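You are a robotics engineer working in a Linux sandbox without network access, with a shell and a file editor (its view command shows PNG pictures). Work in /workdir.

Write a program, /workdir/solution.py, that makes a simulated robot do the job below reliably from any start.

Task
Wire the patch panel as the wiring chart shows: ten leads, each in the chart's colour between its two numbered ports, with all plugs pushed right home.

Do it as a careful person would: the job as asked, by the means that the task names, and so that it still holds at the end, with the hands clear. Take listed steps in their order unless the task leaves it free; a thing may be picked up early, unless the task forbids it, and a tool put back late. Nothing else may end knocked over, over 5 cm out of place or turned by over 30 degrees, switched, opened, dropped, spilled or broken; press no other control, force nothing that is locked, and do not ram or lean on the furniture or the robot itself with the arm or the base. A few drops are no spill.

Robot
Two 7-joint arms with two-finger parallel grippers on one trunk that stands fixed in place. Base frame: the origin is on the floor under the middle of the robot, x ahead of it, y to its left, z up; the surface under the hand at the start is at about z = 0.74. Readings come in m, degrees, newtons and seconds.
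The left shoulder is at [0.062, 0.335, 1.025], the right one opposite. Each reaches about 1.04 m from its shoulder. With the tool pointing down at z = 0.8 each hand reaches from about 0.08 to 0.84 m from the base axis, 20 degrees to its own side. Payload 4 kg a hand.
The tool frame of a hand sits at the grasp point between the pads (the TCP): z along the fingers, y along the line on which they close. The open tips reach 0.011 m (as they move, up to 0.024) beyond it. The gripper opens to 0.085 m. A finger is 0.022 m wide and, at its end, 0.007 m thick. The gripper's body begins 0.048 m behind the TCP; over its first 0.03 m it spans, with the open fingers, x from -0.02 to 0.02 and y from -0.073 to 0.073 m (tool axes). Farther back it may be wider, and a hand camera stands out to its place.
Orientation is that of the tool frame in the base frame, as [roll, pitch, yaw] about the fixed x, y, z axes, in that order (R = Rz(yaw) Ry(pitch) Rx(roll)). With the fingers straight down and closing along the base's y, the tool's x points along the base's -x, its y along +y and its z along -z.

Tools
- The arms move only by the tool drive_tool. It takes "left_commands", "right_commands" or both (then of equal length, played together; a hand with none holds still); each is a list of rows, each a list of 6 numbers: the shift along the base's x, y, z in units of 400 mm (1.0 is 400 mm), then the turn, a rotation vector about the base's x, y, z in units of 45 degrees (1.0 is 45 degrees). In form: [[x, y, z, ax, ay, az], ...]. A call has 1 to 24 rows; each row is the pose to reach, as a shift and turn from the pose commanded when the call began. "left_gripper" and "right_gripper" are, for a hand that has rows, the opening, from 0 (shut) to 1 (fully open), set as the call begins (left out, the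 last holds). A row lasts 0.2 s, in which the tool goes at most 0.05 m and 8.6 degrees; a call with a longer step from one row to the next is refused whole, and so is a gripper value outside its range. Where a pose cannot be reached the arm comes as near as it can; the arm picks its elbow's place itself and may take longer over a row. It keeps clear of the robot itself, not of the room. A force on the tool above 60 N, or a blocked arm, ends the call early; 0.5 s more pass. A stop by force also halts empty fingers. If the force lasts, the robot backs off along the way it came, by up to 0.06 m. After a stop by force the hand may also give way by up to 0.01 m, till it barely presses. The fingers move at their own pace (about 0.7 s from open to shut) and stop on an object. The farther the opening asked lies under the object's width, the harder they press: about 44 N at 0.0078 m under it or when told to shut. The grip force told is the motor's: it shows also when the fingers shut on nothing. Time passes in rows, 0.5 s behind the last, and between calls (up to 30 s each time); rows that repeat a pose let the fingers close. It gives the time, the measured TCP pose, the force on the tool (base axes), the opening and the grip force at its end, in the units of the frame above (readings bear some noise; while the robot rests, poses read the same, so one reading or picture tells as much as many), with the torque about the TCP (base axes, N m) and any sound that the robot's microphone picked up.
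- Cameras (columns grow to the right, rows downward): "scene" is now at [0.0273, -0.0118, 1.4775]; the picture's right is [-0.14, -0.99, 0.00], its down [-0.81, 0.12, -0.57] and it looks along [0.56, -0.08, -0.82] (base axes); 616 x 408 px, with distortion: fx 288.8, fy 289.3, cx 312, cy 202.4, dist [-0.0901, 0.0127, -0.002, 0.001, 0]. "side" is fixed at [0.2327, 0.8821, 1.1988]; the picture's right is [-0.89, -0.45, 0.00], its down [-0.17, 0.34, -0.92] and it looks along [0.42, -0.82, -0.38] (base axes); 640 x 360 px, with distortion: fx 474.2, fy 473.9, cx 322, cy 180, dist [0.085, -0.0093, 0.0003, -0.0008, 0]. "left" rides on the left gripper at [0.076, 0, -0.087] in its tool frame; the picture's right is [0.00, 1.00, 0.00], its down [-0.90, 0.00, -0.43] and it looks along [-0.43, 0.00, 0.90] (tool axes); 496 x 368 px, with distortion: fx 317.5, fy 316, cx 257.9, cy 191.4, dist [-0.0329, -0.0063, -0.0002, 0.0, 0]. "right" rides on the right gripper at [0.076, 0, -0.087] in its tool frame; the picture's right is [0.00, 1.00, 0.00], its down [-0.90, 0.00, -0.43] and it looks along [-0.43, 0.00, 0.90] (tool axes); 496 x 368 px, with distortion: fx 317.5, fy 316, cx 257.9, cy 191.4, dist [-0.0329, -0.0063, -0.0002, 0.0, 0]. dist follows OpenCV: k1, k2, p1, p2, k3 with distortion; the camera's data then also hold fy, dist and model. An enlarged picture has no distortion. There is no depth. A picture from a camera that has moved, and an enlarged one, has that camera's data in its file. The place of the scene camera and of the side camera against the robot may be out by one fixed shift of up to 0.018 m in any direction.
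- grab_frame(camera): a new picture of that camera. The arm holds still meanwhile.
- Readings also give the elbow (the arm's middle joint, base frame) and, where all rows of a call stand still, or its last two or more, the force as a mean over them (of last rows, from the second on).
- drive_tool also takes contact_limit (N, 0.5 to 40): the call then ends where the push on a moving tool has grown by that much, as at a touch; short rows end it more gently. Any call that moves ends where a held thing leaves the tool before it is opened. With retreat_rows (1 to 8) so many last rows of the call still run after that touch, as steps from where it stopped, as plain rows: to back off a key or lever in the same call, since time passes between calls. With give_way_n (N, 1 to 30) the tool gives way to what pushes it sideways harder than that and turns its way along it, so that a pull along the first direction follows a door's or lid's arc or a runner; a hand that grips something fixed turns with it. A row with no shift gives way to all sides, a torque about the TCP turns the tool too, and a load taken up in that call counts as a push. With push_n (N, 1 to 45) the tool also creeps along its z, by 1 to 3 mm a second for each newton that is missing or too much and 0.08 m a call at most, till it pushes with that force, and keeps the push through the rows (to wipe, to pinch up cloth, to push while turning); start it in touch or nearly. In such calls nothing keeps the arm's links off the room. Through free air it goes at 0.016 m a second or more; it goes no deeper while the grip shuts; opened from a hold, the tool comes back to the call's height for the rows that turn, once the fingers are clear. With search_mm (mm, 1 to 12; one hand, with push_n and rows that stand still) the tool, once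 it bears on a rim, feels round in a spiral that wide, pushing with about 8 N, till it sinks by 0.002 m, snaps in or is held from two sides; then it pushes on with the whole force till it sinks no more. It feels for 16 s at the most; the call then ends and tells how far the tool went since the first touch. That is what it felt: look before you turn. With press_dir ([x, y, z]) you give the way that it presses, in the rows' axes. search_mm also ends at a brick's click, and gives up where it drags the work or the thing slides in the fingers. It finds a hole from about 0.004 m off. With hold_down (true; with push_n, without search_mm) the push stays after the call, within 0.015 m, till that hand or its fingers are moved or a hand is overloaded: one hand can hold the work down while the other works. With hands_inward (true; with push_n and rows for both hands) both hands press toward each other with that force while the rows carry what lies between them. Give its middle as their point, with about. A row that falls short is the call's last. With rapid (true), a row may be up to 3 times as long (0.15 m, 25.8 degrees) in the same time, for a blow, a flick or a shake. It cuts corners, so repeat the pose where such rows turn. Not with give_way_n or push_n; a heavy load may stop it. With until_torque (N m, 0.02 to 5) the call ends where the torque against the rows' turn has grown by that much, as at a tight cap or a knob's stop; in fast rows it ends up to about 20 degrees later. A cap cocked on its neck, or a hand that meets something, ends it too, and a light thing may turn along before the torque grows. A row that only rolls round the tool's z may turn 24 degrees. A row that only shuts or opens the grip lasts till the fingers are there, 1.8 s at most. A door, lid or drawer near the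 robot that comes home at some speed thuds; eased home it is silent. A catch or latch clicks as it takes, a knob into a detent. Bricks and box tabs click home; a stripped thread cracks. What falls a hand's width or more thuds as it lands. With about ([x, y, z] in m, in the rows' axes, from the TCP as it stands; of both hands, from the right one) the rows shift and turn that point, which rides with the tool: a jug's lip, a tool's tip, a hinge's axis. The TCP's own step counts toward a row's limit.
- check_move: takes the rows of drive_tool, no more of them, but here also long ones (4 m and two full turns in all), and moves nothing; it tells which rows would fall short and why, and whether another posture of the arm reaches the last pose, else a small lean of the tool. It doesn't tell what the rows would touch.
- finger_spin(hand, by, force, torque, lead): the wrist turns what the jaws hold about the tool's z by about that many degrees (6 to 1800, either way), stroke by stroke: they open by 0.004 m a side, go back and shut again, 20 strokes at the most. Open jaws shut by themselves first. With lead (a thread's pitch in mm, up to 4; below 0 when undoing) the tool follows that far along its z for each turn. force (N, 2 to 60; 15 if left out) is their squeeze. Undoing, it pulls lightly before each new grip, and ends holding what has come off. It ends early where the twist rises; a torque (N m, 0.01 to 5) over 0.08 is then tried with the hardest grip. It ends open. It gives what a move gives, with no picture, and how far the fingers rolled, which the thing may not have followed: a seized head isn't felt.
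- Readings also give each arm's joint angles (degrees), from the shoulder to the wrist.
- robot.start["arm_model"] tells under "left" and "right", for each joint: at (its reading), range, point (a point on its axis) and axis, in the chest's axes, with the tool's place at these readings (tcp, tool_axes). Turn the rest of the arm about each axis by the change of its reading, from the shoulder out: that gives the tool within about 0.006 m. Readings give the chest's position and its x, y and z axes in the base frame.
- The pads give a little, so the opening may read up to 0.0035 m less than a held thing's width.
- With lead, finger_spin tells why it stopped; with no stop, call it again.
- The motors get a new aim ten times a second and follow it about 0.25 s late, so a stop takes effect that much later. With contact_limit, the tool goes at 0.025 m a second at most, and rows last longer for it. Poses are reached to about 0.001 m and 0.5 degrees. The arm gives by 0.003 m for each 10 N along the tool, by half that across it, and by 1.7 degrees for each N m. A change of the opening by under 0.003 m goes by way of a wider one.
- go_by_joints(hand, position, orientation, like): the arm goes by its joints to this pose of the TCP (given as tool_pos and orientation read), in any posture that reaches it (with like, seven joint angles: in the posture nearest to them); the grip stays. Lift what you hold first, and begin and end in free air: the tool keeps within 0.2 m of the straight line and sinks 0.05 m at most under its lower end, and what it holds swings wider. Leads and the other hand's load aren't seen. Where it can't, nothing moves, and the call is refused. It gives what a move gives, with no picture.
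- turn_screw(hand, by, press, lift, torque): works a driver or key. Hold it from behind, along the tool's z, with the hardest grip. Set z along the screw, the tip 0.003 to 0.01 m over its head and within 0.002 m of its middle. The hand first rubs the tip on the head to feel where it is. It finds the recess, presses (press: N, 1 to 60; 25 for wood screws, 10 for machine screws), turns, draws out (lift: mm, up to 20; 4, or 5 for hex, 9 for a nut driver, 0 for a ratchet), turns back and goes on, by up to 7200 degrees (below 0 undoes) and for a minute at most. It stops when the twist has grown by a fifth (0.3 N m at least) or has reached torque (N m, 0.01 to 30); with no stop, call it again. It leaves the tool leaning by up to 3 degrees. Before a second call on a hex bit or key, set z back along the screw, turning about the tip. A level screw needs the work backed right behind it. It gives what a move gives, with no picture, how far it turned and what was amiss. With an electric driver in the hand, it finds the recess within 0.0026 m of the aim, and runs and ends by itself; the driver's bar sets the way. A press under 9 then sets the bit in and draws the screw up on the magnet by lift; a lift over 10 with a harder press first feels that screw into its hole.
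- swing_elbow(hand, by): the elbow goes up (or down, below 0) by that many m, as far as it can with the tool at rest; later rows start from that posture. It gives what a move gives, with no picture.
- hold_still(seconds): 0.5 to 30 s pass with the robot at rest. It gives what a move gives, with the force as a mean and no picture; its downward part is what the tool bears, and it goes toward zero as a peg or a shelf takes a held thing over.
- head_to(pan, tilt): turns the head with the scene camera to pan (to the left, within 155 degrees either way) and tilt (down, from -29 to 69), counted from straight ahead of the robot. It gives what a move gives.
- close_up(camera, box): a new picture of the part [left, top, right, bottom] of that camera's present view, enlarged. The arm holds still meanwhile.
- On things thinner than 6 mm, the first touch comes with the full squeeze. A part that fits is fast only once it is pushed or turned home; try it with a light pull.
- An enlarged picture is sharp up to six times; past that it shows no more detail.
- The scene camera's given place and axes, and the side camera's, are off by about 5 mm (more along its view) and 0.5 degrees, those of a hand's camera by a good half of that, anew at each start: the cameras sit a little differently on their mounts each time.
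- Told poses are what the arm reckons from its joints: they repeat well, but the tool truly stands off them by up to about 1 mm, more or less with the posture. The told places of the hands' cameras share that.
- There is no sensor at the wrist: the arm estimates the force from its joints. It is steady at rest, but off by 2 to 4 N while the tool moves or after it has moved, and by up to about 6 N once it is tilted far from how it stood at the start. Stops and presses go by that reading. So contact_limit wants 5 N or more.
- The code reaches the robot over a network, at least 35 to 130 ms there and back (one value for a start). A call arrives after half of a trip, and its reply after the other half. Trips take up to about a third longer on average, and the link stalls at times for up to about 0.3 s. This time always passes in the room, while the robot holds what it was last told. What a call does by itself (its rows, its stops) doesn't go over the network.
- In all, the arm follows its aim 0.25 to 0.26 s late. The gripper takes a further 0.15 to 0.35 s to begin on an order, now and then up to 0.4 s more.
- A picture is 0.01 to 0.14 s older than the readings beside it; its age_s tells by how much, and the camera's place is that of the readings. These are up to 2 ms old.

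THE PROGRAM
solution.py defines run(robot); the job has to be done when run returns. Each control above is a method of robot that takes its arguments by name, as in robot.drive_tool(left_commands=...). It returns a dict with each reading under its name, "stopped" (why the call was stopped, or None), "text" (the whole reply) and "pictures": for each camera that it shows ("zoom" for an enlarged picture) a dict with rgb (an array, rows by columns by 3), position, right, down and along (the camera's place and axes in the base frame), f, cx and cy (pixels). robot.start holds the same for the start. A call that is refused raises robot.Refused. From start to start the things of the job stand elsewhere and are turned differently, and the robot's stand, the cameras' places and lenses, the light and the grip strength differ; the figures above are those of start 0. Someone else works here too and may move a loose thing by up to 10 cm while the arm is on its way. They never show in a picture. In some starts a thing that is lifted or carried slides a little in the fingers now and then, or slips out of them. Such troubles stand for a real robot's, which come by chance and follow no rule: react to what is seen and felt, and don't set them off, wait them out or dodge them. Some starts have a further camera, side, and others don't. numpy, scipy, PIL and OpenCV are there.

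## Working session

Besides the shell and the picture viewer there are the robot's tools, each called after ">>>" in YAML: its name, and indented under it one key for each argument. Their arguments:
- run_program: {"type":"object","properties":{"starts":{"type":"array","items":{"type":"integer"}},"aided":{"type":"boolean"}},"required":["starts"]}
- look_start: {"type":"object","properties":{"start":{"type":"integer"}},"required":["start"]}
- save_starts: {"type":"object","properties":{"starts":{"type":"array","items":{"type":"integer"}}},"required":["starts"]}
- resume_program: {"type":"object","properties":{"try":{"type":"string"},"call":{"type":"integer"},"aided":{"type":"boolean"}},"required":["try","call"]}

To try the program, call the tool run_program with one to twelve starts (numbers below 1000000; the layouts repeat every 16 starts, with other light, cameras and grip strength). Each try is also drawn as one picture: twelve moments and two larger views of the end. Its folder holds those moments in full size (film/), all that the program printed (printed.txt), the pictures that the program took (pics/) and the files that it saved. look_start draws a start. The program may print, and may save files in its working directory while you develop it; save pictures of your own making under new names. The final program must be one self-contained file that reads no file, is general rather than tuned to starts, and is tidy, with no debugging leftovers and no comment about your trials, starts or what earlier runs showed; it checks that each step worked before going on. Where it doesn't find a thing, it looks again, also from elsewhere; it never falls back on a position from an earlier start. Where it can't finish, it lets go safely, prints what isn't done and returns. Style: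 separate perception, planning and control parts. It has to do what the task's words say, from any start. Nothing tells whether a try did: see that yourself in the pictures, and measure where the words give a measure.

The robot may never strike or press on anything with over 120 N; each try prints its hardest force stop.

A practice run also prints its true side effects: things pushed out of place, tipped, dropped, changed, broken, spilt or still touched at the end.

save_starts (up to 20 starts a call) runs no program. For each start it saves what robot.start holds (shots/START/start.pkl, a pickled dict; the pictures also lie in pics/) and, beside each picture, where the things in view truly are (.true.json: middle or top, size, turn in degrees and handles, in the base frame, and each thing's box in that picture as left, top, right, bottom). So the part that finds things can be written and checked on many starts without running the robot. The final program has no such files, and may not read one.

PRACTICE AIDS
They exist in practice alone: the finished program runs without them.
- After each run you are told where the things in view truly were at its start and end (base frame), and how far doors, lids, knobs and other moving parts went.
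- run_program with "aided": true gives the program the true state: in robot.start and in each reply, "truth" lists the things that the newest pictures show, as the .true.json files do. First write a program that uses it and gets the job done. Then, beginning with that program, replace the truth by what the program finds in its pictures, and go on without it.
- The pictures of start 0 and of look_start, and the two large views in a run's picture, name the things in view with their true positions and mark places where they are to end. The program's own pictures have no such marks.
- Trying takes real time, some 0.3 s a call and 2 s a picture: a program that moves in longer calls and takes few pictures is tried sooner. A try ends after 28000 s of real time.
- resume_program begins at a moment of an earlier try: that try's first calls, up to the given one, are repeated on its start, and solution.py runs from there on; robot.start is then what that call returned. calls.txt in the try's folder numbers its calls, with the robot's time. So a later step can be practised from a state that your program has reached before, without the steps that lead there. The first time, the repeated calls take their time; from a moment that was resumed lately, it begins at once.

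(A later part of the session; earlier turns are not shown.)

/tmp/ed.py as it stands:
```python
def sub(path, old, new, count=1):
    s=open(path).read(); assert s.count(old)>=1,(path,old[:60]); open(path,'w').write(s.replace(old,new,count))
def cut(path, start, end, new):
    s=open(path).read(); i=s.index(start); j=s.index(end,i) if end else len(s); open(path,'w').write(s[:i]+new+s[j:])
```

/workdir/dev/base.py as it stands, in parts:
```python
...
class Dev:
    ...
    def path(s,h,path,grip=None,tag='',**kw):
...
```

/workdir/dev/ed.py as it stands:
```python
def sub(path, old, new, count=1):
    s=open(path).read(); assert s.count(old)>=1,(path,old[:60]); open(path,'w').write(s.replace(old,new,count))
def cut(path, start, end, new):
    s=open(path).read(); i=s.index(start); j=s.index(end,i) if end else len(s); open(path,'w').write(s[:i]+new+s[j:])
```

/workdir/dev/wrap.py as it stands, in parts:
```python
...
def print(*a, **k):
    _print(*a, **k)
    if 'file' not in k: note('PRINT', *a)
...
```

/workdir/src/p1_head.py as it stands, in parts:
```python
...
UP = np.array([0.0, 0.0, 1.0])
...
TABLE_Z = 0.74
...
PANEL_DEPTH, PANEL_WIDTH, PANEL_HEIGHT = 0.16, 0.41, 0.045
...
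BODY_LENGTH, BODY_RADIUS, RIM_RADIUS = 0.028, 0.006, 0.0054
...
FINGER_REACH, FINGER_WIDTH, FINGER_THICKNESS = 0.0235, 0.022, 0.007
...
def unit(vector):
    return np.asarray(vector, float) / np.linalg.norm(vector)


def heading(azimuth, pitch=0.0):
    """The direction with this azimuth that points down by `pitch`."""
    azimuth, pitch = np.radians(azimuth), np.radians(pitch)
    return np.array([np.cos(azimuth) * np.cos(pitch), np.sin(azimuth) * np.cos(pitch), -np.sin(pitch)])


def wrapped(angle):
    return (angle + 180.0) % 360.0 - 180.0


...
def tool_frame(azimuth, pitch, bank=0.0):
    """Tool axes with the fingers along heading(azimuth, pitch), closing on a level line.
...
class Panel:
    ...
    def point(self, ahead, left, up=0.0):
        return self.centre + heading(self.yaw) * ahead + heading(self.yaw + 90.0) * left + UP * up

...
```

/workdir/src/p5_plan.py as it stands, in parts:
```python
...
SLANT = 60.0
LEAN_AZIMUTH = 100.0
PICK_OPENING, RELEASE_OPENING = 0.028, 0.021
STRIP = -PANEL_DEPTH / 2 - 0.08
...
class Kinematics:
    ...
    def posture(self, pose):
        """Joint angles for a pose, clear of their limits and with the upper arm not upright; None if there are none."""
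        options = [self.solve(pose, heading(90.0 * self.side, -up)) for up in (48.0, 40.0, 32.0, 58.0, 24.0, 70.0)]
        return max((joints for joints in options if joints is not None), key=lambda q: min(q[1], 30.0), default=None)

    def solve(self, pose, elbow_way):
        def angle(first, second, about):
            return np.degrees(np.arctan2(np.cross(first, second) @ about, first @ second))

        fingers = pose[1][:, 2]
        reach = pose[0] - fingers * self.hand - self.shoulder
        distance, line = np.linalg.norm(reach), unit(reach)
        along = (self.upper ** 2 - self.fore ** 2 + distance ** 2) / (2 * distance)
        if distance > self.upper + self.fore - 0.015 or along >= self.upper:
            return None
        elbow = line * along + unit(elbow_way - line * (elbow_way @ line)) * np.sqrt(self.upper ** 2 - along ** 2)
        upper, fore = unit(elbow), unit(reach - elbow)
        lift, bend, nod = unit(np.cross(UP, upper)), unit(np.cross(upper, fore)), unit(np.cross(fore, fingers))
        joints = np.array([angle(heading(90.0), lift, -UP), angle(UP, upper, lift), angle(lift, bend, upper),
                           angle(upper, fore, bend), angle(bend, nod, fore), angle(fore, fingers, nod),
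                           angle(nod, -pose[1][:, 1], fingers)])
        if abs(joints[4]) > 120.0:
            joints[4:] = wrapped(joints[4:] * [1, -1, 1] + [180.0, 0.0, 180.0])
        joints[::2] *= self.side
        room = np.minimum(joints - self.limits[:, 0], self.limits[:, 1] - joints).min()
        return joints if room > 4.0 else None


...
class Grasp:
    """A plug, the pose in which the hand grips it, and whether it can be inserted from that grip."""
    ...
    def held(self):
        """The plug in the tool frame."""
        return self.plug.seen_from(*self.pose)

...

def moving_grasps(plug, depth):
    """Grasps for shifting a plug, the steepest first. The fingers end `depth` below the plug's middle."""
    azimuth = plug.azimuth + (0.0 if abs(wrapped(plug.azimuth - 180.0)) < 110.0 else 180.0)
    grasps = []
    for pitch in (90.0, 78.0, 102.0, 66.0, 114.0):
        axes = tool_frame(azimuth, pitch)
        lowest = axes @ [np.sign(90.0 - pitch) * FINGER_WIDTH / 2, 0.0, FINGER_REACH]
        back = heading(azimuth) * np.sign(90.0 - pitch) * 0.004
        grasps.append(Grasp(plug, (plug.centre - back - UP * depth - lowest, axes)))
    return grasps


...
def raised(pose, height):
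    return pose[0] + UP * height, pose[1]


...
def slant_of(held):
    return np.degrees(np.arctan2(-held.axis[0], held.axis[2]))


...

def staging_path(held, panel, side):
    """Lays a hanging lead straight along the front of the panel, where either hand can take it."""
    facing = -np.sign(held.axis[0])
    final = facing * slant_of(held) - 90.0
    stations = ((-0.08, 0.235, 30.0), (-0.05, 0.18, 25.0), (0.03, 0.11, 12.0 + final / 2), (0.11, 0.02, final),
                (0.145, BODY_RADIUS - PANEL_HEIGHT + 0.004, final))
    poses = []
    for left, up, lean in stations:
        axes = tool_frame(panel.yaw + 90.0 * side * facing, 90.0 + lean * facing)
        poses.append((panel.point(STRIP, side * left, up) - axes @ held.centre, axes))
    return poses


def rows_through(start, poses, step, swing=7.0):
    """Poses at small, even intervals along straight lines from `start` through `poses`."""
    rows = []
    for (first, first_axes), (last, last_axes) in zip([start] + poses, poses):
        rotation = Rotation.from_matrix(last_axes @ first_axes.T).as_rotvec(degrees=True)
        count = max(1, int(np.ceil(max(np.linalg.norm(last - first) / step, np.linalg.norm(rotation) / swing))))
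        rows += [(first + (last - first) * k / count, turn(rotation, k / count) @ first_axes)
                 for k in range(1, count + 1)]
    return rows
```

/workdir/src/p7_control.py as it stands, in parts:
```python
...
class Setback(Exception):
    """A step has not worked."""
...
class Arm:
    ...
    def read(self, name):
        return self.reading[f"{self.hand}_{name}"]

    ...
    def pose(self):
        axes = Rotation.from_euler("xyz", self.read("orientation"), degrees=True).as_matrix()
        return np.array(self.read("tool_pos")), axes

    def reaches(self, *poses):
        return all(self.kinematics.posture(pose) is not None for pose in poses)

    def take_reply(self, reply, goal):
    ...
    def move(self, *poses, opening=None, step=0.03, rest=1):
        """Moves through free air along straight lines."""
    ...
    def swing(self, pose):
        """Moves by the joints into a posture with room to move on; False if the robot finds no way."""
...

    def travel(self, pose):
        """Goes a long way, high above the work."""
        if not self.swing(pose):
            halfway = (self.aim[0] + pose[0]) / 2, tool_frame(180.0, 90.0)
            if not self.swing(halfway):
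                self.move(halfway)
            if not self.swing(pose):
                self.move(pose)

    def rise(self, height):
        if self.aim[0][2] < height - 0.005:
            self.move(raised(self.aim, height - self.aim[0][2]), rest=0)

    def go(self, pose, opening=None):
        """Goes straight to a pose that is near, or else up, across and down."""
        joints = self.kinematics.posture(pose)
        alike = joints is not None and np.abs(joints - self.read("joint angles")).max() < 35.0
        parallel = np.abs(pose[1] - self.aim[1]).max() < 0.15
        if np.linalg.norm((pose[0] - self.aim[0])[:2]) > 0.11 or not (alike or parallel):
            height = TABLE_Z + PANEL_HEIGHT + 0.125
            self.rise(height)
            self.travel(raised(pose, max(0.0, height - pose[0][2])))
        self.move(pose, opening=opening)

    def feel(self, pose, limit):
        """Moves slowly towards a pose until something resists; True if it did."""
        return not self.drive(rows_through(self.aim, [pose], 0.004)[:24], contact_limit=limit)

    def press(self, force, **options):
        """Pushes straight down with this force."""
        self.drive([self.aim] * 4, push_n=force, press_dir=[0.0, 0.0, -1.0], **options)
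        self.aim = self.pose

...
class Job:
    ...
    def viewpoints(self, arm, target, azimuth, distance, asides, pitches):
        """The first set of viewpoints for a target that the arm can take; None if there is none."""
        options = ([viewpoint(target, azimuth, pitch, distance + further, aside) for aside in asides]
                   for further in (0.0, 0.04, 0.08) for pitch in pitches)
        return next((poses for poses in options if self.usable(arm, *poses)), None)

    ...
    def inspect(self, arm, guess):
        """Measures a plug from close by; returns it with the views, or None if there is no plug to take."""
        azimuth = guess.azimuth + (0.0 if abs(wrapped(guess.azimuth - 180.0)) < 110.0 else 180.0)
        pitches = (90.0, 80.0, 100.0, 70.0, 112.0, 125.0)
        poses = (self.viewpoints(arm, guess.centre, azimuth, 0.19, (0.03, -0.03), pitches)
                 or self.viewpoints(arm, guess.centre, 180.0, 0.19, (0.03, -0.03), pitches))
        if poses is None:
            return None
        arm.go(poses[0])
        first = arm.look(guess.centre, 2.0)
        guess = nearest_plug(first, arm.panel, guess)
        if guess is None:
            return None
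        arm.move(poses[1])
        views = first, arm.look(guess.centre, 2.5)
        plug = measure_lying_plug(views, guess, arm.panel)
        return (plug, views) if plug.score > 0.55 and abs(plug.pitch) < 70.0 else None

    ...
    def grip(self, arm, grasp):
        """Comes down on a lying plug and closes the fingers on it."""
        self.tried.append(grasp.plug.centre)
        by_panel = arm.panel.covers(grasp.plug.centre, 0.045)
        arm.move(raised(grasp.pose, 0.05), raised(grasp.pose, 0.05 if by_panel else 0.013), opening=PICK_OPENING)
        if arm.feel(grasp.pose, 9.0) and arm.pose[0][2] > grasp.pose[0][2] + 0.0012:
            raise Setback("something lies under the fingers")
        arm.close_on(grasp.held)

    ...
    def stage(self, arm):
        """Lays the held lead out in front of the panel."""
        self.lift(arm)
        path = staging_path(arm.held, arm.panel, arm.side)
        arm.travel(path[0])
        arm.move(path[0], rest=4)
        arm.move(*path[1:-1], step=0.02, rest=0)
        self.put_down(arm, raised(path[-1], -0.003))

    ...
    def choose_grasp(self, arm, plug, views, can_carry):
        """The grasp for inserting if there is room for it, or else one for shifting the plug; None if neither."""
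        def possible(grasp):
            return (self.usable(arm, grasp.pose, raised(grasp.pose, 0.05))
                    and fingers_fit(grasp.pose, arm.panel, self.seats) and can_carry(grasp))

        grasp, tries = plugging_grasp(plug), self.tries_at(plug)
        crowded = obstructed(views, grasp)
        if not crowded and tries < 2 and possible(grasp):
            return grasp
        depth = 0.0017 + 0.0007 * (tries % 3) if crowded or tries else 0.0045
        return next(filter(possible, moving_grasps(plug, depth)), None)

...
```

```bash
cd /workdir; for d in runs/013_* runs/016_*; do echo "## $d"; awk '/=== WIRE/{f=0} /=== WIRE right blue|=== WIRE left yellow/{f=1; n=0; print $4,$5,$6} f&&/measure_lying/{n++; if(n<=3) print "    ",$4,$5,$6,$7,$8,$9,$10,$11,$12} f&&/plugs .*\), \(/&&n==1&&!p{print "       ",$0; p=1} /=== WIRE/{p=0}' $d/log.txt; done 2>/dev/null | cut -c1-170 | head -190
```

```text
## runs/013_start17
WIRE right blue
     blue [0.4091 0.5199 0.7458] az 176 pitch 0 low
        [242 456s] plugs blue [([0.411, 0.273], 80, 1.25), ([0.47, -0.008], -70, 1.25)]
     blue [ 0.4683 -0.0069 0.7458] az -68 pitch 1
     blue [0.4105 0.2627 0.7453] az 61 pitch 1 low
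WIRE left yellow
     yellow [ 0.4502 -0.3324 0.746 ] az -178 pitch
        [521 953s] plugs yellow [([0.413, -0.014], -80, 1.24), ([0.404, 0.266], 90, 1.24)]
     yellow [0.4035 0.2657 0.7462] az 92 pitch 0 low
     yellow [0.4475 0.2771 0.7597] az 153 pitch 45 low
## runs/013_start18
WIRE right blue
     blue [0.347 0.4646 0.7448] az -177 pitch -0 low
     blue [0.3671 0.2248 0.7465] az 79 pitch 1 low
     blue [ 0.3649 -0.0761 0.7465] az -132 pitch 0
WIRE left yellow
     yellow [ 0.4105 -0.3311 0.7472] az -179 pitch -1
        [503 1003s] plugs yellow [([0.414, 0.215], 80, 1.23), ([0.366, -0.063], -80, 1.21)]
     yellow [0.4147 0.2155 0.7462] az 76 pitch -1 low
     yellow [ 0.3629 -0.0588 0.7458] az -60 pitch 1
## runs/013_start19
WIRE right blue
     blue [0.4189 0.4255 0.7446] az 177 pitch -0 low
        [242 476s] plugs blue [([0.379, -0.06], -90, 1.23), ([0.363, 0.22], 80, 1.21)]
     blue [ 0.3791 -0.0586 0.7465] az -92 pitch -0
     blue [ 0.3912 -0.0586 0.7595] az -126 pitch 42
WIRE left yellow
     yellow [ 0.4109 -0.3343 0.7465] az 175 pitch -0
        [493 939s] plugs yellow [([0.413, 0.218], 80, 1.25), ([0.364, -0.062], -70, 1.25)]
     yellow [0.4132 0.2172 0.7448] az 80 pitch -1 low
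     yellow [ 0.362 -0.0595 0.7447] az -72 pitch 0
## runs/013_start20
WIRE right blue
     blue [0.3953 0.4963 0.7452] az 178 pitch -0 low
        [267 502s] plugs blue [([0.415, 0.269], 70, 1.22), ([0.473, -0.007], -70, 1.21)]
     blue [ 0.4712 -0.0055 0.7457] az -67 pitch -0
     blue [0.4149 0.2676 0.7465] az 73 pitch 0 low
WIRE left yellow
     yellow [ 0.4848 -0.2931 0.7464] az 164 pitch -0
        [529 991s] plugs yellow [([0.41, 0.267], 90, 1.25), ([0.419, -0.018], -80, 1.21)]
     yellow [0.4094 0.2682 0.7456] az 88 pitch -0 low
     yellow [0.459 0.3046 0.7555] az 94 pitch 33 low
## runs/013_start22
WIRE right blue
     blue [0.5062 0.3516 0.7458] az -178 pitch 0 low
        [229 428s] plugs blue [([0.41, 0.123], 80, 1.24), ([0.403, -0.158], -90, 1.23)]
     blue [ 0.4029 -0.1576 0.7459] az -92 pitch 0
     blue [ 0.4447 -0.1637 0.7604] az -130 pitch 45
WIRE left yellow
     yellow [ 0.4543 -0.3931 0.7462] az 175 pitch 0
        [486 866s] plugs yellow [([0.41, 0.114], 90, 1.25), ([0.412, -0.164], -70, 1.25)]
     yellow [0.4101 0.1135 0.7457] az 88 pitch -0 low
     yellow [0.4488 0.1241 0.7603] az 149 pitch 47 low
## runs/013_start28
WIRE right blue
     blue [0.3546 0.511 0.7457] az -177 pitch 1 low
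        [362 637s] plugs blue [([0.362, 0.04], -90, 1.24), ([0.361, 0.323], 60, 1.22)]
     blue [0.3624 0.0406 0.7454] az -90 pitch -0 low
     blue [0.3967 0.0414 0.7593] az -141 pitch 45 low
WIRE left yellow
     yellow [ 0.4195 -0.2356 0.7458] az 175 pitch -1
        [615 1109s] plugs yellow [([0.361, 0.323], 90, 1.25), ([0.363, 0.041], -70, 1.23)]
     yellow [0.3611 0.3221 0.7456] az 88 pitch -0 low
     yellow [0.3958 0.3252 0.7584] az 136 pitch 43 low
## runs/013_start30
WIRE right blue
     blue [0.4965 0.5087 0.7454] az 175 pitch -0 low
        [236 467s] plugs blue [([0.383, 0.047], -90, 1.24), ([0.415, 0.321], 70, 1.23)]
     blue [0.3836 0.0478 0.7467] az -92 pitch 0 low
     blue [0.4502 0.0265 0.7571] az -117 pitch 36 low
WIRE left yellow
     yellow [ 0.4032 -0.1937 0.7463] az -178 pitch -0
        [510 970s] plugs yellow [([0.406, 0.321], 90, 1.25), ([0.41, 0.038], -70, 1.24)]
     yellow [0.4062 0.3193 0.7463] az 89 pitch 0 low
     yellow [0.4437 0.3115 0.7576] az 168 pitch 38 low
## runs/013_start42
WIRE right blue
     blue [0.4503 0.4689 0.7464] az 178 pitch 1 low
        [231 434s] plugs blue [([0.46, 0.271], 70, 1.25), ([0.435, -0.008], -100, 1.24)]
     blue [ 0.4355 -0.0074 0.7468] az -100 pitch 1
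     blue [ 0.4948 -0.014 0.7601] az -147 pitch 44
WIRE left yellow
     yellow [ 0.4638 -0.3069 0.7468] az 173 pitch -1
        [481 876s] plugs yellow [([0.457, 0.265], 90, 1.25), ([0.461, -0.013], -60, 1.24)]
     yellow [0.4566 0.2663 0.745 ] az 91 pitch -0
     yellow [0.4981 0.2733 0.7607] az 150 pitch 46 low
## runs/016_start100
WIRE right blue
     blue [0.3953 0.4966 0.7456] az 179 pitch 0 low
        [234 410s] plugs blue [([0.417, 0.272], 70, 1.24), ([0.477, 0.004], -60, 0.99)]
     blue [0.4162 0.2696 0.7458] az 72 pitch 0 low
     blue [ 0.4161 -0.0291 0.7476] az -124 pitch 9
WIRE left yellow
     yellow [ 0.485 -0.2916 0.7468] az 165 pitch 0
        [471 803s] plugs yellow [([0.456, 0.27], 80, 1.24), ([0.414, -0.011], -70, 1.23)]
     yellow [0.4554 0.2683 0.7458] az 78 pitch -1 low
     yellow [0.446 0.2738 0.7591] az 146 pitch 44 low
## runs/016_start101
WIRE right blue
     blue [0.3674 0.5086 0.7445] az 180 pitch -0 low
        [226 399s] plugs blue [([0.367, 0.274], 30, 1.24), ([0.41, 0.07], -180, 0.95)]
     blue [0.4194 0.0698 0.7473] az 6 pitch -0 low
WIRE left yellow
## runs/016_start103
## runs/016_start104
WIRE right blue
     blue [0.3606 0.5642 0.7449] az -179 pitch -0 low
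        [219 390s] plugs blue [([0.324, 0.044], -100, 1.25), ([0.361, 0.323], 70, 1.24)]
     blue [0.3243 0.0454 0.7459] az -99 pitch -0 low
     blue [0.3949 0.0356 0.7587] az -120 pitch 41 low
WIRE left yellow
     yellow [ 0.3789 -0.2129 0.7469] az -174 pitch 0
        [454 781s] plugs yellow [([0.358, 0.322], 90, 1.25), ([0.359, 0.042], -70, 1.25)]
     yellow [0.3575 0.3219 0.7458] az 91 pitch -1 low
     yellow [0.397 0.3241 0.7589] az 145 pitch 43 low
## runs/016_start105
## runs/016_start106
WIRE right blue
     blue [0.4493 0.47 0.7454] az 178 pitch -0 low
        [219 383s] plugs blue [([0.46, 0.281], 30, 1.23), ([0.519, 0.053], -20, 0.97)]
     blue [0.4587 0.2796 0.745 ] az 33 pitch -0
     blue [ 0.4675 -0.0288 0.7472] az -126 pitch 9
WIRE left yellow
     yellow [ 0.4633 -0.3068 0.7458] az 173 pitch -0
        [455 774s] plugs yellow [([0.51, 0.269], 80, 1.25), ([0.462, -0.01], -70, 1.25)]
     yellow [0.51 0.2692 0.7462] az 79 pitch -1 low
     yellow [ 0.4606 -0.0084 0.7463] az -71 pitch 2
## runs/016_start107
WIRE right blue
     blue [0.3719 0.4372 0.7455] az -179 pitch -0 low
        [221 386s] plugs blue [([0.308, 0.185], 40, 1.23), ([0.367, -0.044], -20, 0.97)]
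     blue [0.3059 0.1819 0.7455] az 35 pitch -0 low
     blue [ 0.3149 -0.1263 0.7474] az -129 pitch 7
WIRE left yellow
     yellow [ 0.3167 -0.337 0.7465] az 141 pitch 1
     yellow [ 0.2615 -0.0873 0.756 ] az -42 pitch
     yellow [0.3224 0.1738 0.7465] az 96 pitch 0 low
## runs/016_start108
WIRE right blue
     blue [0.3524 0.5099 0.7462] az -177 pitch 0 low
        [227 388s] plugs blue [([0.363, 0.323], 70, 1.25), ([0.366, 0.052], -110, 1.24)]
     blue [0.3669 0.0526 0.7458] az -106 pitch -0 low
     blue [0.4023 0.0437 0.7625] az -140 pitch 50 low
WIRE left yellow
     yellow [ 0.4194 -0.2369 0.7452] az 175 pitch -0
        [477 786s] plugs yellow [([0.359, 0.04], -70, 1.25), ([0.357, 0.32], 90, 1.25)]
     yellow [0.3573 0.3196 0.7457] az 90 pitch -1 low
     yellow [0.3953 0.3268 0.7588] az 161 pitch 42 low
## runs/016_start109
WIRE right blue
     blue [0.3814 0.4705 0.746 ] az 180 pitch -0
        [218 382s] plugs blue [([0.363, 0.273], 70, 1.24), ([0.38, -0.003], -60, 1.24)]
     blue [ 0.3789 -0.0021 0.7471] az -60 pitch 1
WIRE left yellow
## runs/016_start110
WIRE right blue
     blue [0.4107 0.5695 0.7458] az -179 pitch -0 low
     blue [0.42 0.321 0.747] az 32 pitch -0 low
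     blue [0.4227 0.0266 0.7461] az -153 pitch -0 low
WIRE left yellow
     yellow [ 0.4029 -0.1941 0.7461] az -180 pitch -0
        [498 855s] plugs yellow [([0.405, 0.317], 80, 1.25), ([0.41, 0.035], -70, 1.23)]
     yellow [0.4051 0.3194 0.7454] az 80 pitch -0 low
     yellow [0.4647 0.3524 0.7573] az 99 pitch 39 low
## runs/016_start111
WIRE right blue
     blue [0.5107 0.5199 0.7466] az 173 pitch 0 low
        [225 400s] plugs blue [([0.416, 0.321], 40, 1.24), ([0.476, 0.158], -110, 0.9)]
     blue [0.4812 0.1653 0.7465] az 56 pitch -1 low
     blue [0.4153 0.3196 0.7462] az 43 pitch -0 low
WIRE left yellow
     yellow [ 0.3991 -0.2433 0.7459] az 163 pitch 0
        [1207 2057s] plugs yellow [([0.411, 0.038], -70, 1.24), ([0.407, 0.317], 90, 1.24)]
     yellow [0.4061 0.3166 0.7452] az 93 pitch -0 low
     yellow [0.446 0.3271 0.7593] az 157 pitch 43 low
## runs/016_start96
WIRE right blue
     blue [0.4125 0.3523 0.7457] az -166 pitch 0 low
        [218 388s] plugs blue [([0.412, 0.127], 70, 1.25), ([0.374, -0.152], -100, 1.24)]
     blue [ 0.374 -0.1525 0.7449] az -103 pitch -0
     blue [ 0.4441 -0.1661 0.7587] az -135 pitch 43
WIRE left yellow
     yellow [ 0.4772 -0.4121 0.7459] az -178 pitch -0
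        [453 776s] plugs yellow [([0.426, 0.12], 90, 1.25), ([0.414, -0.16], -70, 1.25)]
     yellow [0.4261 0.1196 0.7456] az 90 pitch -0 low
     yellow [ 0.4135 -0.1566 0.7455] az -66 pitch -0
```

```bash
cd /workdir; grep -B2 -A4 REFUSED runs/01[2-7]_*/log.txt | cut -c1-420 | head -40; grep -h "out of reach" runs/01[3-6]_*/log.txt | grep -v "0.4057, 0.0712" | sed -e 's/.*drive//' | cut -c1-330 | awk '{k=$1" "$2" "$3; if(!(k in s)){s[k]=1; print}}' | head -30
```

```text
runs/012_start0/log.txt-[212 368s]   . drive r [0.4129, 0.1089, 0.7666] F [-2.6, 2.1, 0.6] w 0.0121 q [26, 48, -24, 110, -44, -1, -101] {'right_gripper': 0.0} 
runs/012_start0/log.txt-[213 371s]   . drive r [0.4106, 0.0828, 1.0664] F [-1.5, 1.4, -0.6] w 0.0121 q [61, 29, 24, 65, -14, 83, -145]  
runs/012_start0/log.txt:[213 371s] REFUSED go_by_joints it found no way there; nothing moved
runs/012_start0/log.txt-[213 371s] PRINT blue lead, TESTER 10 to FIXTURE 9: it found no way there; nothing moved
runs/012_start0/log.txt-[214 372s]   . drive r [0.4106, 0.083, 1.0662] F [0.1, 1.5, -1.8] w 0.0275 q [61, 29, 24, 65, -14, 83, -145] {'right_gripper': 0.32941176470588235} {'heard': 'thud'}
runs/012_start0/log.txt-[215 373s]   . drive r [0.4105, 0.0828, 1.1164] F [-0.4, 1.5, 0.8] w 0.0275 q [60, 29, 24, 56, -14, 92, -146]  
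runs/012_start0/log.txt-[216 380s]   . go_by r [0.4527, -0.3808, 1.0404] F [-1.2, 0.5, -1.6] w 0.0275 q [-68, 36, -96, 101, 42, 77, -34]  
--
runs/016_start100/log.txt-[141 247s]   . drive r [0.6059, -0.0161, 0.9131] F [1.2, 0.2, 2.1] w 0.0204 q [-12, 52, -29, 94, 114, -41, -50]  
runs/016_start100/log.txt-[141 247s] === WIRE right black lead, TESTER 9 to FIXTURE 8 checkpoint 141
runs/016_start100/log.txt:[141 247s] REFUSED go_by_joints it found no way there; nothing moved
runs/016_start100/log.txt-[142 254s]   . go_by r [0.529, -0.1239, 0.9768] F [0.5, 0.5, 0.6] w 0.0204 q [-4, 40, -52, 77, 31, 78, -48]  
runs/016_start100/log.txt-[143 257s]   . go_by r [0.4527, -0.2303, 1.0408] F [0.4, 0.2, 0.5] w 0.0204 q [-42, 29, -86, 99, 38, 74, -51]  
runs/016_start100/log.txt-[144 258s]   . drive r [0.4525, -0.2304, 1.0408] F [0.5, 0.1, 0.5] w 0.0277 q [-42, 29, -86, 99, 38, 74, -51] {'right_gripper': 0.32941176470588235} 
runs/016_start100/log.txt-[145 258s] plugs black [([0.4, -0.138], -180, 1.17)]
 r [0.406, 0.0709, 0.8205] F [-0.8, -0.7, -2.0] w 0.0281 q [95, 46, 50, 114, -49, 16, -175] {'right_gripper': 0.32941176470588235} {'right hand out of reach, approached as far as the arm can': "row 24 (row 24: the arm would meet the robot's body; short by 0.002 m and 7.0 degrees)"}
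 r [0.4061, 0.0709, 0.8205] F [-0.9, -1.7, -1.0] w 0.0281 q [95, 46, 50, 114, -49, 16, -175] {'right_gripper': 0.32941176470588235} {'right hand out of reach, approached as far as the arm can': "row 1 (row 1: the arm would meet the robot's body; short by 0.002 m and 7.0 degrees)"}
 r [0.4056, 0.0711, 0.8159] F [0.2, -1.1, -0.1] w 0.0281 q [94, 47, 50, 114, -50, 15, -176] {'contact_limit': 9.0} {'right hand out of reach, approached as far as the arm can': "row 3 (row 3: the arm would meet the robot's body; short by 0.007 m and 2.0 degrees)"}
 r [0.4058, 0.0711, 0.8159] F [1.2, -0.6, -1.6] w 0.0281 q [94, 47, 50, 114, -50, 15, -176]  {'right hand out of reach, approached as far as the arm can': "row 1 (row 1: the arm would meet the robot's body; short by 0.023 m and 0.0 degrees)"}
 r [0.4058, 0.071, 0.8158] F [1.0, -0.7, -1.9] w 0.0281 q [94, 47, 50, 114, -50, 15, -176]  {'right hand out of reach, approached as far as the arm can': "row 1 (row 1: the arm would meet the robot's body; short by 0.023 m and 0.0 degrees)"}
 r [0.4492, 0.2341, 0.9127] F [-2.1, 0.4, 0.1] w 0.012 q [79, 76, 104, 48, -89, 102, -176]  {'right hand out of reach, approached as far as the arm can': 'row 7 (row 7: joint 7 at its end (1 is at the shoulder); short by 0.014 m and 3.0 degrees)'}
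 r [0.3822, 0.024, 0.8313] F [-0.7, -0.5, 0.1] w 0.0276 q [95, 46, 56, 108, -31, 37, -175] {'right_gripper': 0.32941176470588235} {'right hand out of reach, approached as far as the arm can': "row 14 (row 14: the arm would meet the robot's body; short by 0.002 m and 8.0 degrees)"}
 r [0.3822, 0.0239, 0.8312] F [-0.7, -0.6, 0.4] w 0.0276 q [95, 46, 56, 108, -31, 37, -175]  {'right hand out of reach, approached as far as the arm can': "row 1 (row 1: the arm would meet the robot's body; short by 0.002 m and 7.0 degrees)"}
 r [0.4101, 0.3094, 0.8152] F [0.9, 0.6, -0.9] w 0.012 q [98, 83, 93, 70, -87, 68, -175]  {'right hand out of reach, approached as far as the arm can': 'row 3 (row 3: joint 7 at its end (1 is at the shoulder); short by 0.009 m and 2.0 degrees)'}
 r [0.4025, 0.2705, 0.9189] F [0.8, -0.3, -1.0] w 0.012 q [92, 76, 104, 62, -85, 91, -175]  {'right hand out of reach, approached as far as the arm can': 'row 4 (row 4: joint 7 at its end (1 is at the shoulder); short by 0.008 m and 1.0 degrees)'}
 r [0.4016, 0.2709, 0.9278] F [0.6, -0.1, -0.4] w 0.012 q [92, 75, 104, 62, -85, 91, -176]  {'right hand out of reach, approached as far as the arm can': 'row 1 (row 1: joint 7 at its end (1 is at the shoulder); short by 0.007 m and 0.0 degrees)'}
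 r [0.4067, 0.2707, 0.9243] F [0.7, -0.2, -1.1] w 0.0115 q [79, 72, 96, 39, -84, 102, -175]  {'right hand out of reach, approached as far as the arm can': 'row 7 (row 7: joint 7 at its end (1 is at the shoulder); short by 0.003 m and 1.0 degrees)'}
```

```bash
cd /workdir; cp -r src /tmp/src_v3; cat > /tmp/e.py <<'EOF'
exec(open('dev/ed.py').read())
P='src/p5_plan.py'; C='src/p7_control.py'
sub(P,'''        fingers = pose[1][:, 2]
        reach = pose[0] - fingers * self.hand - self.shoulder
        distance, line = np.linalg.norm(reach), unit(reach)
        along = (self.upper ** 2 - self.fore ** 2 + distance ** 2) / (2 * distance)
        if distance > self.upper + self.fore - 0.015 or along >= self.upper:
            return None
''','''        fingers = pose[1][:, 2]
        wrist = pose[0] - fingers * self.hand
        reach = wrist - self.shoulder
        distance, line = np.linalg.norm(reach), unit(reach)
        along = (self.upper ** 2 - self.fore ** 2 + distance ** 2) / (2 * distance)
        by_trunk = wrist[0] < 0.22 and abs(wrist[1]) < 0.4
        if distance > self.upper + self.fore - 0.015 or along >= self.upper or by_trunk:
            return None
''')
sub(P,'''        room = np.minimum(joints - self.limits[:, 0], self.limits[:, 1] - joints).min()
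        return joints if room > 4.0 else None
''','''        room = np.minimum(joints - self.limits[:, 0], self.limits[:, 1] - joints)
        return joints if room.min() > 4.0 and room[6] > 15.0 else None
''')
sub(P,'''    def solve(self, pose, elbow_way):''','''    def follows(self, poses):
        """Whether the arm can go through these poses in turn without unwinding its last joint on the way."""
        postures = [self.posture(pose) for pose in poses]
        return all(joints is not None for joints in postures) and np.all(np.abs(np.diff([q[6] for q in postures])) < 160.0)

    def solve(self, pose, elbow_way):''')
sub(P,'''def moving_grasps(plug, depth):
    """Grasps for shifting a plug, the steepest first. The fingers end `depth` below the plug's middle."""
    azimuth = plug.azimuth + (0.0 if abs(wrapped(plug.azimuth - 180.0)) < 110.0 else 180.0)
    grasps = []
    for pitch in (90.0, 78.0, 102.0, 66.0, 114.0):
        axes = tool_frame(azimuth, pitch)
        lowest = axes @ [np.sign(90.0 - pitch) * FINGER_WIDTH / 2, 0.0, FINGER_REACH]
        back = heading(azimuth) * np.sign(90.0 - pitch) * 0.004
        grasps.append(Grasp(plug, (plug.centre - back - UP * depth - lowest, axes)))
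    return grasps
''','''def azimuths_along(plug, side):
    """The hand's two azimuths along a plug: first the plug's own, unless that twists the wrist far."""
    twisted = abs(wrapped(plug.azimuth - EASY_AZIMUTH * side)) > 115.0
    return (plug.azimuth + 180.0, plug.azimuth) if twisted else (plug.azimuth, plug.azimuth + 180.0)


def moving_grasps(plug, depth, side):
    """Grasps for shifting a plug, the steepest first. The fingers end `depth` below the plug's middle."""
    for azimuth in azimuths_along(plug, side):
        for pitch in (90.0, 78.0, 102.0, 66.0, 114.0):
            axes = tool_frame(azimuth, pitch)
            lowest = axes @ [np.sign(90.0 - pitch) * FINGER_WIDTH / 2, 0.0, FINGER_REACH]
            back = heading(azimuth) * np.sign(90.0 - pitch) * 0.004
            yield Grasp(plug, (plug.centre - back - UP * depth - lowest, axes))
''')
sub(P,'''LEAN_AZIMUTH = 100.0
''','''LEAN_AZIMUTH, EASY_AZIMUTH = 100.0, 125.0
''')
cut(P,'def staging_path(','def rows_through(','''def staging_paths(held, panel, side):
    """Ways to lay a hanging lead straight along the front of the panel, where either hand can take it."""
    facing = -np.sign(held.axis[0])
    final = facing * slant_of(held) - 90.0
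    stations = ((-0.14, 0.235, 30.0), (-0.05, 0.195, 25.0), (0.03, 0.12, 12.0 + final / 2), (0.11, 0.02, final),
                (0.145, BODY_RADIUS - PANEL_HEIGHT + 0.004, final))
    for shift in (0.0, 0.05, 0.1, 0.15, 0.2):
        poses = []
        for along, up, lean in stations:
            axes = tool_frame(panel.yaw + 90.0 * side, 90.0 + lean * facing)
            poses.append((panel.point(STRIP, side * (along * facing + shift), up) - axes @ held.centre, axes))
        yield poses


''')
sub(C,'''    def reaches(self, *poses):
        return all(self.kinematics.posture(pose) is not None for pose in poses)
''','''    def reaches(self, *poses):
        return self.kinematics.follows(poses)
''')
cut(C,'    def travel(self, pose):','    def feel(','''    def travel(self, pose):
        """Goes a long way, high above the work."""
        if not self.swing(pose):
            halfway = (self.aim[0] + pose[0]) / 2, tool_frame(180.0, 90.0)
            if not self.swing(halfway):
                self.move(halfway)
            if not self.swing(pose):
                raise Setback(f"the {self.hand} arm found no way")

    def rise(self, height):
        """Goes straight up, or by the joints if the arm's posture does not allow that."""
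        if self.aim[0][2] < height - 0.005:
            above = raised(self.aim, height - self.aim[0][2])
            try:
                self.move(above, rest=0)
            except Setback:
                if self.reading["stopped"] or not self.swing(raised(above, 0.04)):
                    raise

    def go(self, pose, opening=None):
        """Goes straight to a pose that is near and takes no great turn, or else up, across and down."""
        joints = self.kinematics.posture(pose)
        change = np.full(7, 180.0) if joints is None else np.abs(joints - self.read("joint angles"))
        angle = np.degrees(Rotation.from_matrix(pose[1] @ self.aim[1].T).magnitude())
        easy = angle < 9.0 or (angle < 60.0 and change.max() < 50.0)
        if np.linalg.norm((pose[0] - self.aim[0])[:2]) > 0.11 or not easy:
            height = TABLE_Z + PANEL_HEIGHT + 0.125
            self.rise(height)
            self.travel(raised(pose, max(0.0, height - pose[0][2])))
        self.move(pose, opening=opening)

''')
sub(C,'''        azimuth = guess.azimuth + (0.0 if abs(wrapped(guess.azimuth - 180.0)) < 110.0 else 180.0)
        pitches = (90.0, 80.0, 100.0, 70.0, 112.0, 125.0)
        poses = (self.viewpoints(arm, guess.centre, azimuth, 0.19, (0.03, -0.03), pitches)
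                 or self.viewpoints(arm, guess.centre, 180.0, 0.19, (0.03, -0.03), pitches))
        if poses is None:
''','''        options = (self.viewpoints(arm, guess.centre, azimuth, 0.19, (0.03, -0.03), (90.0, 80.0, 100.0, 70.0, 112.0, 125.0))
                   for azimuth in (*azimuths_along(guess, arm.side), 180.0))
        poses = next(filter(None, options), None)
        if poses is None:
''')
sub(C,'plug.score > 0.55 and','plug.score > 0.5 and')
sub(C,'''        arm.move(raised(grasp.pose, 0.05), raised(grasp.pose, 0.05 if by_panel else 0.013), opening=PICK_OPENING)
        if arm.feel(grasp.pose, 9.0) and arm.pose[0][2] > grasp.pose[0][2] + 0.0012:
            raise Setback("something lies under the fingers")
''','''        arm.go(raised(grasp.pose, 0.05), PICK_OPENING)
        if not by_panel:
            arm.move(raised(grasp.pose, 0.013))
        if arm.feel(grasp.pose, 9.0) and arm.pose[0][2] > grasp.pose[0][2] + 0.0012:
            raise Setback("the fingers did not get down to the plug")
''')
sub(C,'''        path = staging_path(arm.held, arm.panel, arm.side)
        arm.travel(path[0])
''','''        path = next((path for path in staging_paths(arm.held, arm.panel, arm.side) if arm.reaches(*path)), None)
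        if path is None:
            raise Setback(f"the {arm.hand} arm cannot lay the lead out")
        arm.travel(path[0])
''')
sub(C,'moving_grasps(plug, depth))','moving_grasps(plug, depth, arm.side))')
EOF
python3 /tmp/e.py; grep -n "reaches(" src/*.py; for d in runs/016_start{100,104,106,110}; do grep -A1 -h obstructed $d/log.txt | grep -v -e obstructed -e '^--' | head -0; done; python3 - <<'EOF'
import re,glob,numpy as np
# joint change from inspect's last view to grip approach
for f in sorted(glob.glob('/workdir/runs/016_start*/log.txt')):
    L=open(f).read().split('\n'); out=[]
    q=lambda l: np.array(eval(re.search(r'q (\[.*?\])',l).group(1)))
    p=lambda l: np.array(eval(re.search(r'[lr] (\[.*?\])',l).group(1)))
    for i,l in enumerate(L):
        if 'obstructed' in l and ' . drive' in L[i+1]:
            j=i
            while ' . drive' not in L[j]: j-=1
            out.append((int(np.abs(q(L[i+1])-q(L[j])).max()), int(np.linalg.norm((p(L[i+1])-p(L[j]))[:2])*1000)))
    print(f[-20:-8],out)
EOF
```

```text
src/p7_control.py:37:    def reaches(self, *poses):
src/p7_control.py:186:        return arm.reaches(*poses) and all(clearance(pose, arm.panel, self.seats) > 0.0 for pose in poses)
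src/p7_control.py:351:        return next((path for path in lift_paths(pose, held, arm.panel, arm.side) if arm.reaches(*path)), None)
src/p7_control.py:355:        return next((path for path in paths if arm.reaches(*path) and self.usable(arm, path[-1])), None)
src/p7_control.py:367:        path = next((path for path in staging_paths(arm.held, arm.panel, arm.side) if arm.reaches(*path)), None)
016_start100 [(41, 52), (11, 43), (4, 44), (33, 51), (16, 47), (30, 52), (8, 43), (31, 52), (120, 32), (31, 51), (32, 54), (7, 43), (29, 50), (7, 44), (35, 52), (10, 44), (35, 51), (36, 54), (24, 39), (39, 52), (23, 48), (31, 54), (12, 44)]
016_start101 [(33, 53), (12, 44), (30, 53), (18, 47), (30, 54), (6, 44), (32, 52), (96, 40)]
016_start103 []
016_start104 [(32, 52), (13, 44), (26, 52), (14, 47), (33, 51), (6, 43), (33, 53), (41, 53), (21, 40), (30, 52), (7, 44), (35, 52), (8, 44), (34, 53), (15, 44), (31, 49), (48, 53), (25, 38), (32, 53), (18, 44), (32, 52), (16, 45)]
016_start105 []
016_start106 [(36, 53), (8, 43), (35, 52), (16, 47), (39, 52), (9, 44), (35, 53), (126, 43), (33, 51), (37, 53), (6, 43), (44, 51), (8, 43), (42, 52), (10, 45), (36, 53), (32, 53), (100, 33), (28, 52), (34, 54), (13, 43), (48, 53), (11, 44)]
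016_start107 [(19, 40), (9, 42), (33, 52), (12, 48), (23, 39), (9, 45), (31, 53), (101, 31), (26, 50), (32, 51), (10, 43), (32, 52), (13, 45), (38, 53), (14, 44), (23, 41), (18, 38), (16, 45), (44, 55), (28, 51), (31, 52), (16, 44), (30, 52), (17, 44)]
016_start108 [(31, 53), (13, 45), (28, 53), (10, 47), (29, 51), (6, 44), (34, 53), (45, 52), (34, 37), (33, 53), (7, 43), (33, 52), (7, 44), (16, 45), (34, 53), (16, 44), (33, 52), (48, 52), (31, 42), (32, 53), (17, 45), (36, 53), (15, 45)]
016_start109 [(31, 53), (11, 43), (31, 53), (12, 47), (31, 53), (6, 45), (31, 53), (92, 17)]
016_start110 [(31, 52), (10, 44), (27, 52), (10, 47), (33, 53), (7, 43), (31, 54), (129, 43), (45, 54), (42, 52), (31, 53), (6, 43), (35, 53), (8, 45), (10, 46), (37, 52), (11, 44), (31, 52), (44, 50), (9, 42), (35, 53), (14, 45), (31, 52), (12, 44)]
016_start111 [(32, 52), (10, 42), (28, 52), (17, 46), (34, 52), (8, 42), (36, 51), (8, 0), (130, 42), (10, 44), (39, 52), (43, 52), (24, 49), (31, 51), (6, 43), (31, 52), (42, 52), (22, 41), (34, 53), (14, 45), (40, 54), (11, 43)]
/016_start96 [(39, 53), (8, 43), (33, 52), (14, 47), (40, 53), (8, 44), (35, 52), (34, 53), (22, 39), (30, 54), (10, 45), (37, 52), (9, 44), (41, 53), (9, 44), (40, 53), (12, 43), (102, 32), (25, 52), (40, 52), (9, 43), (42, 53), (12, 44)]
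```

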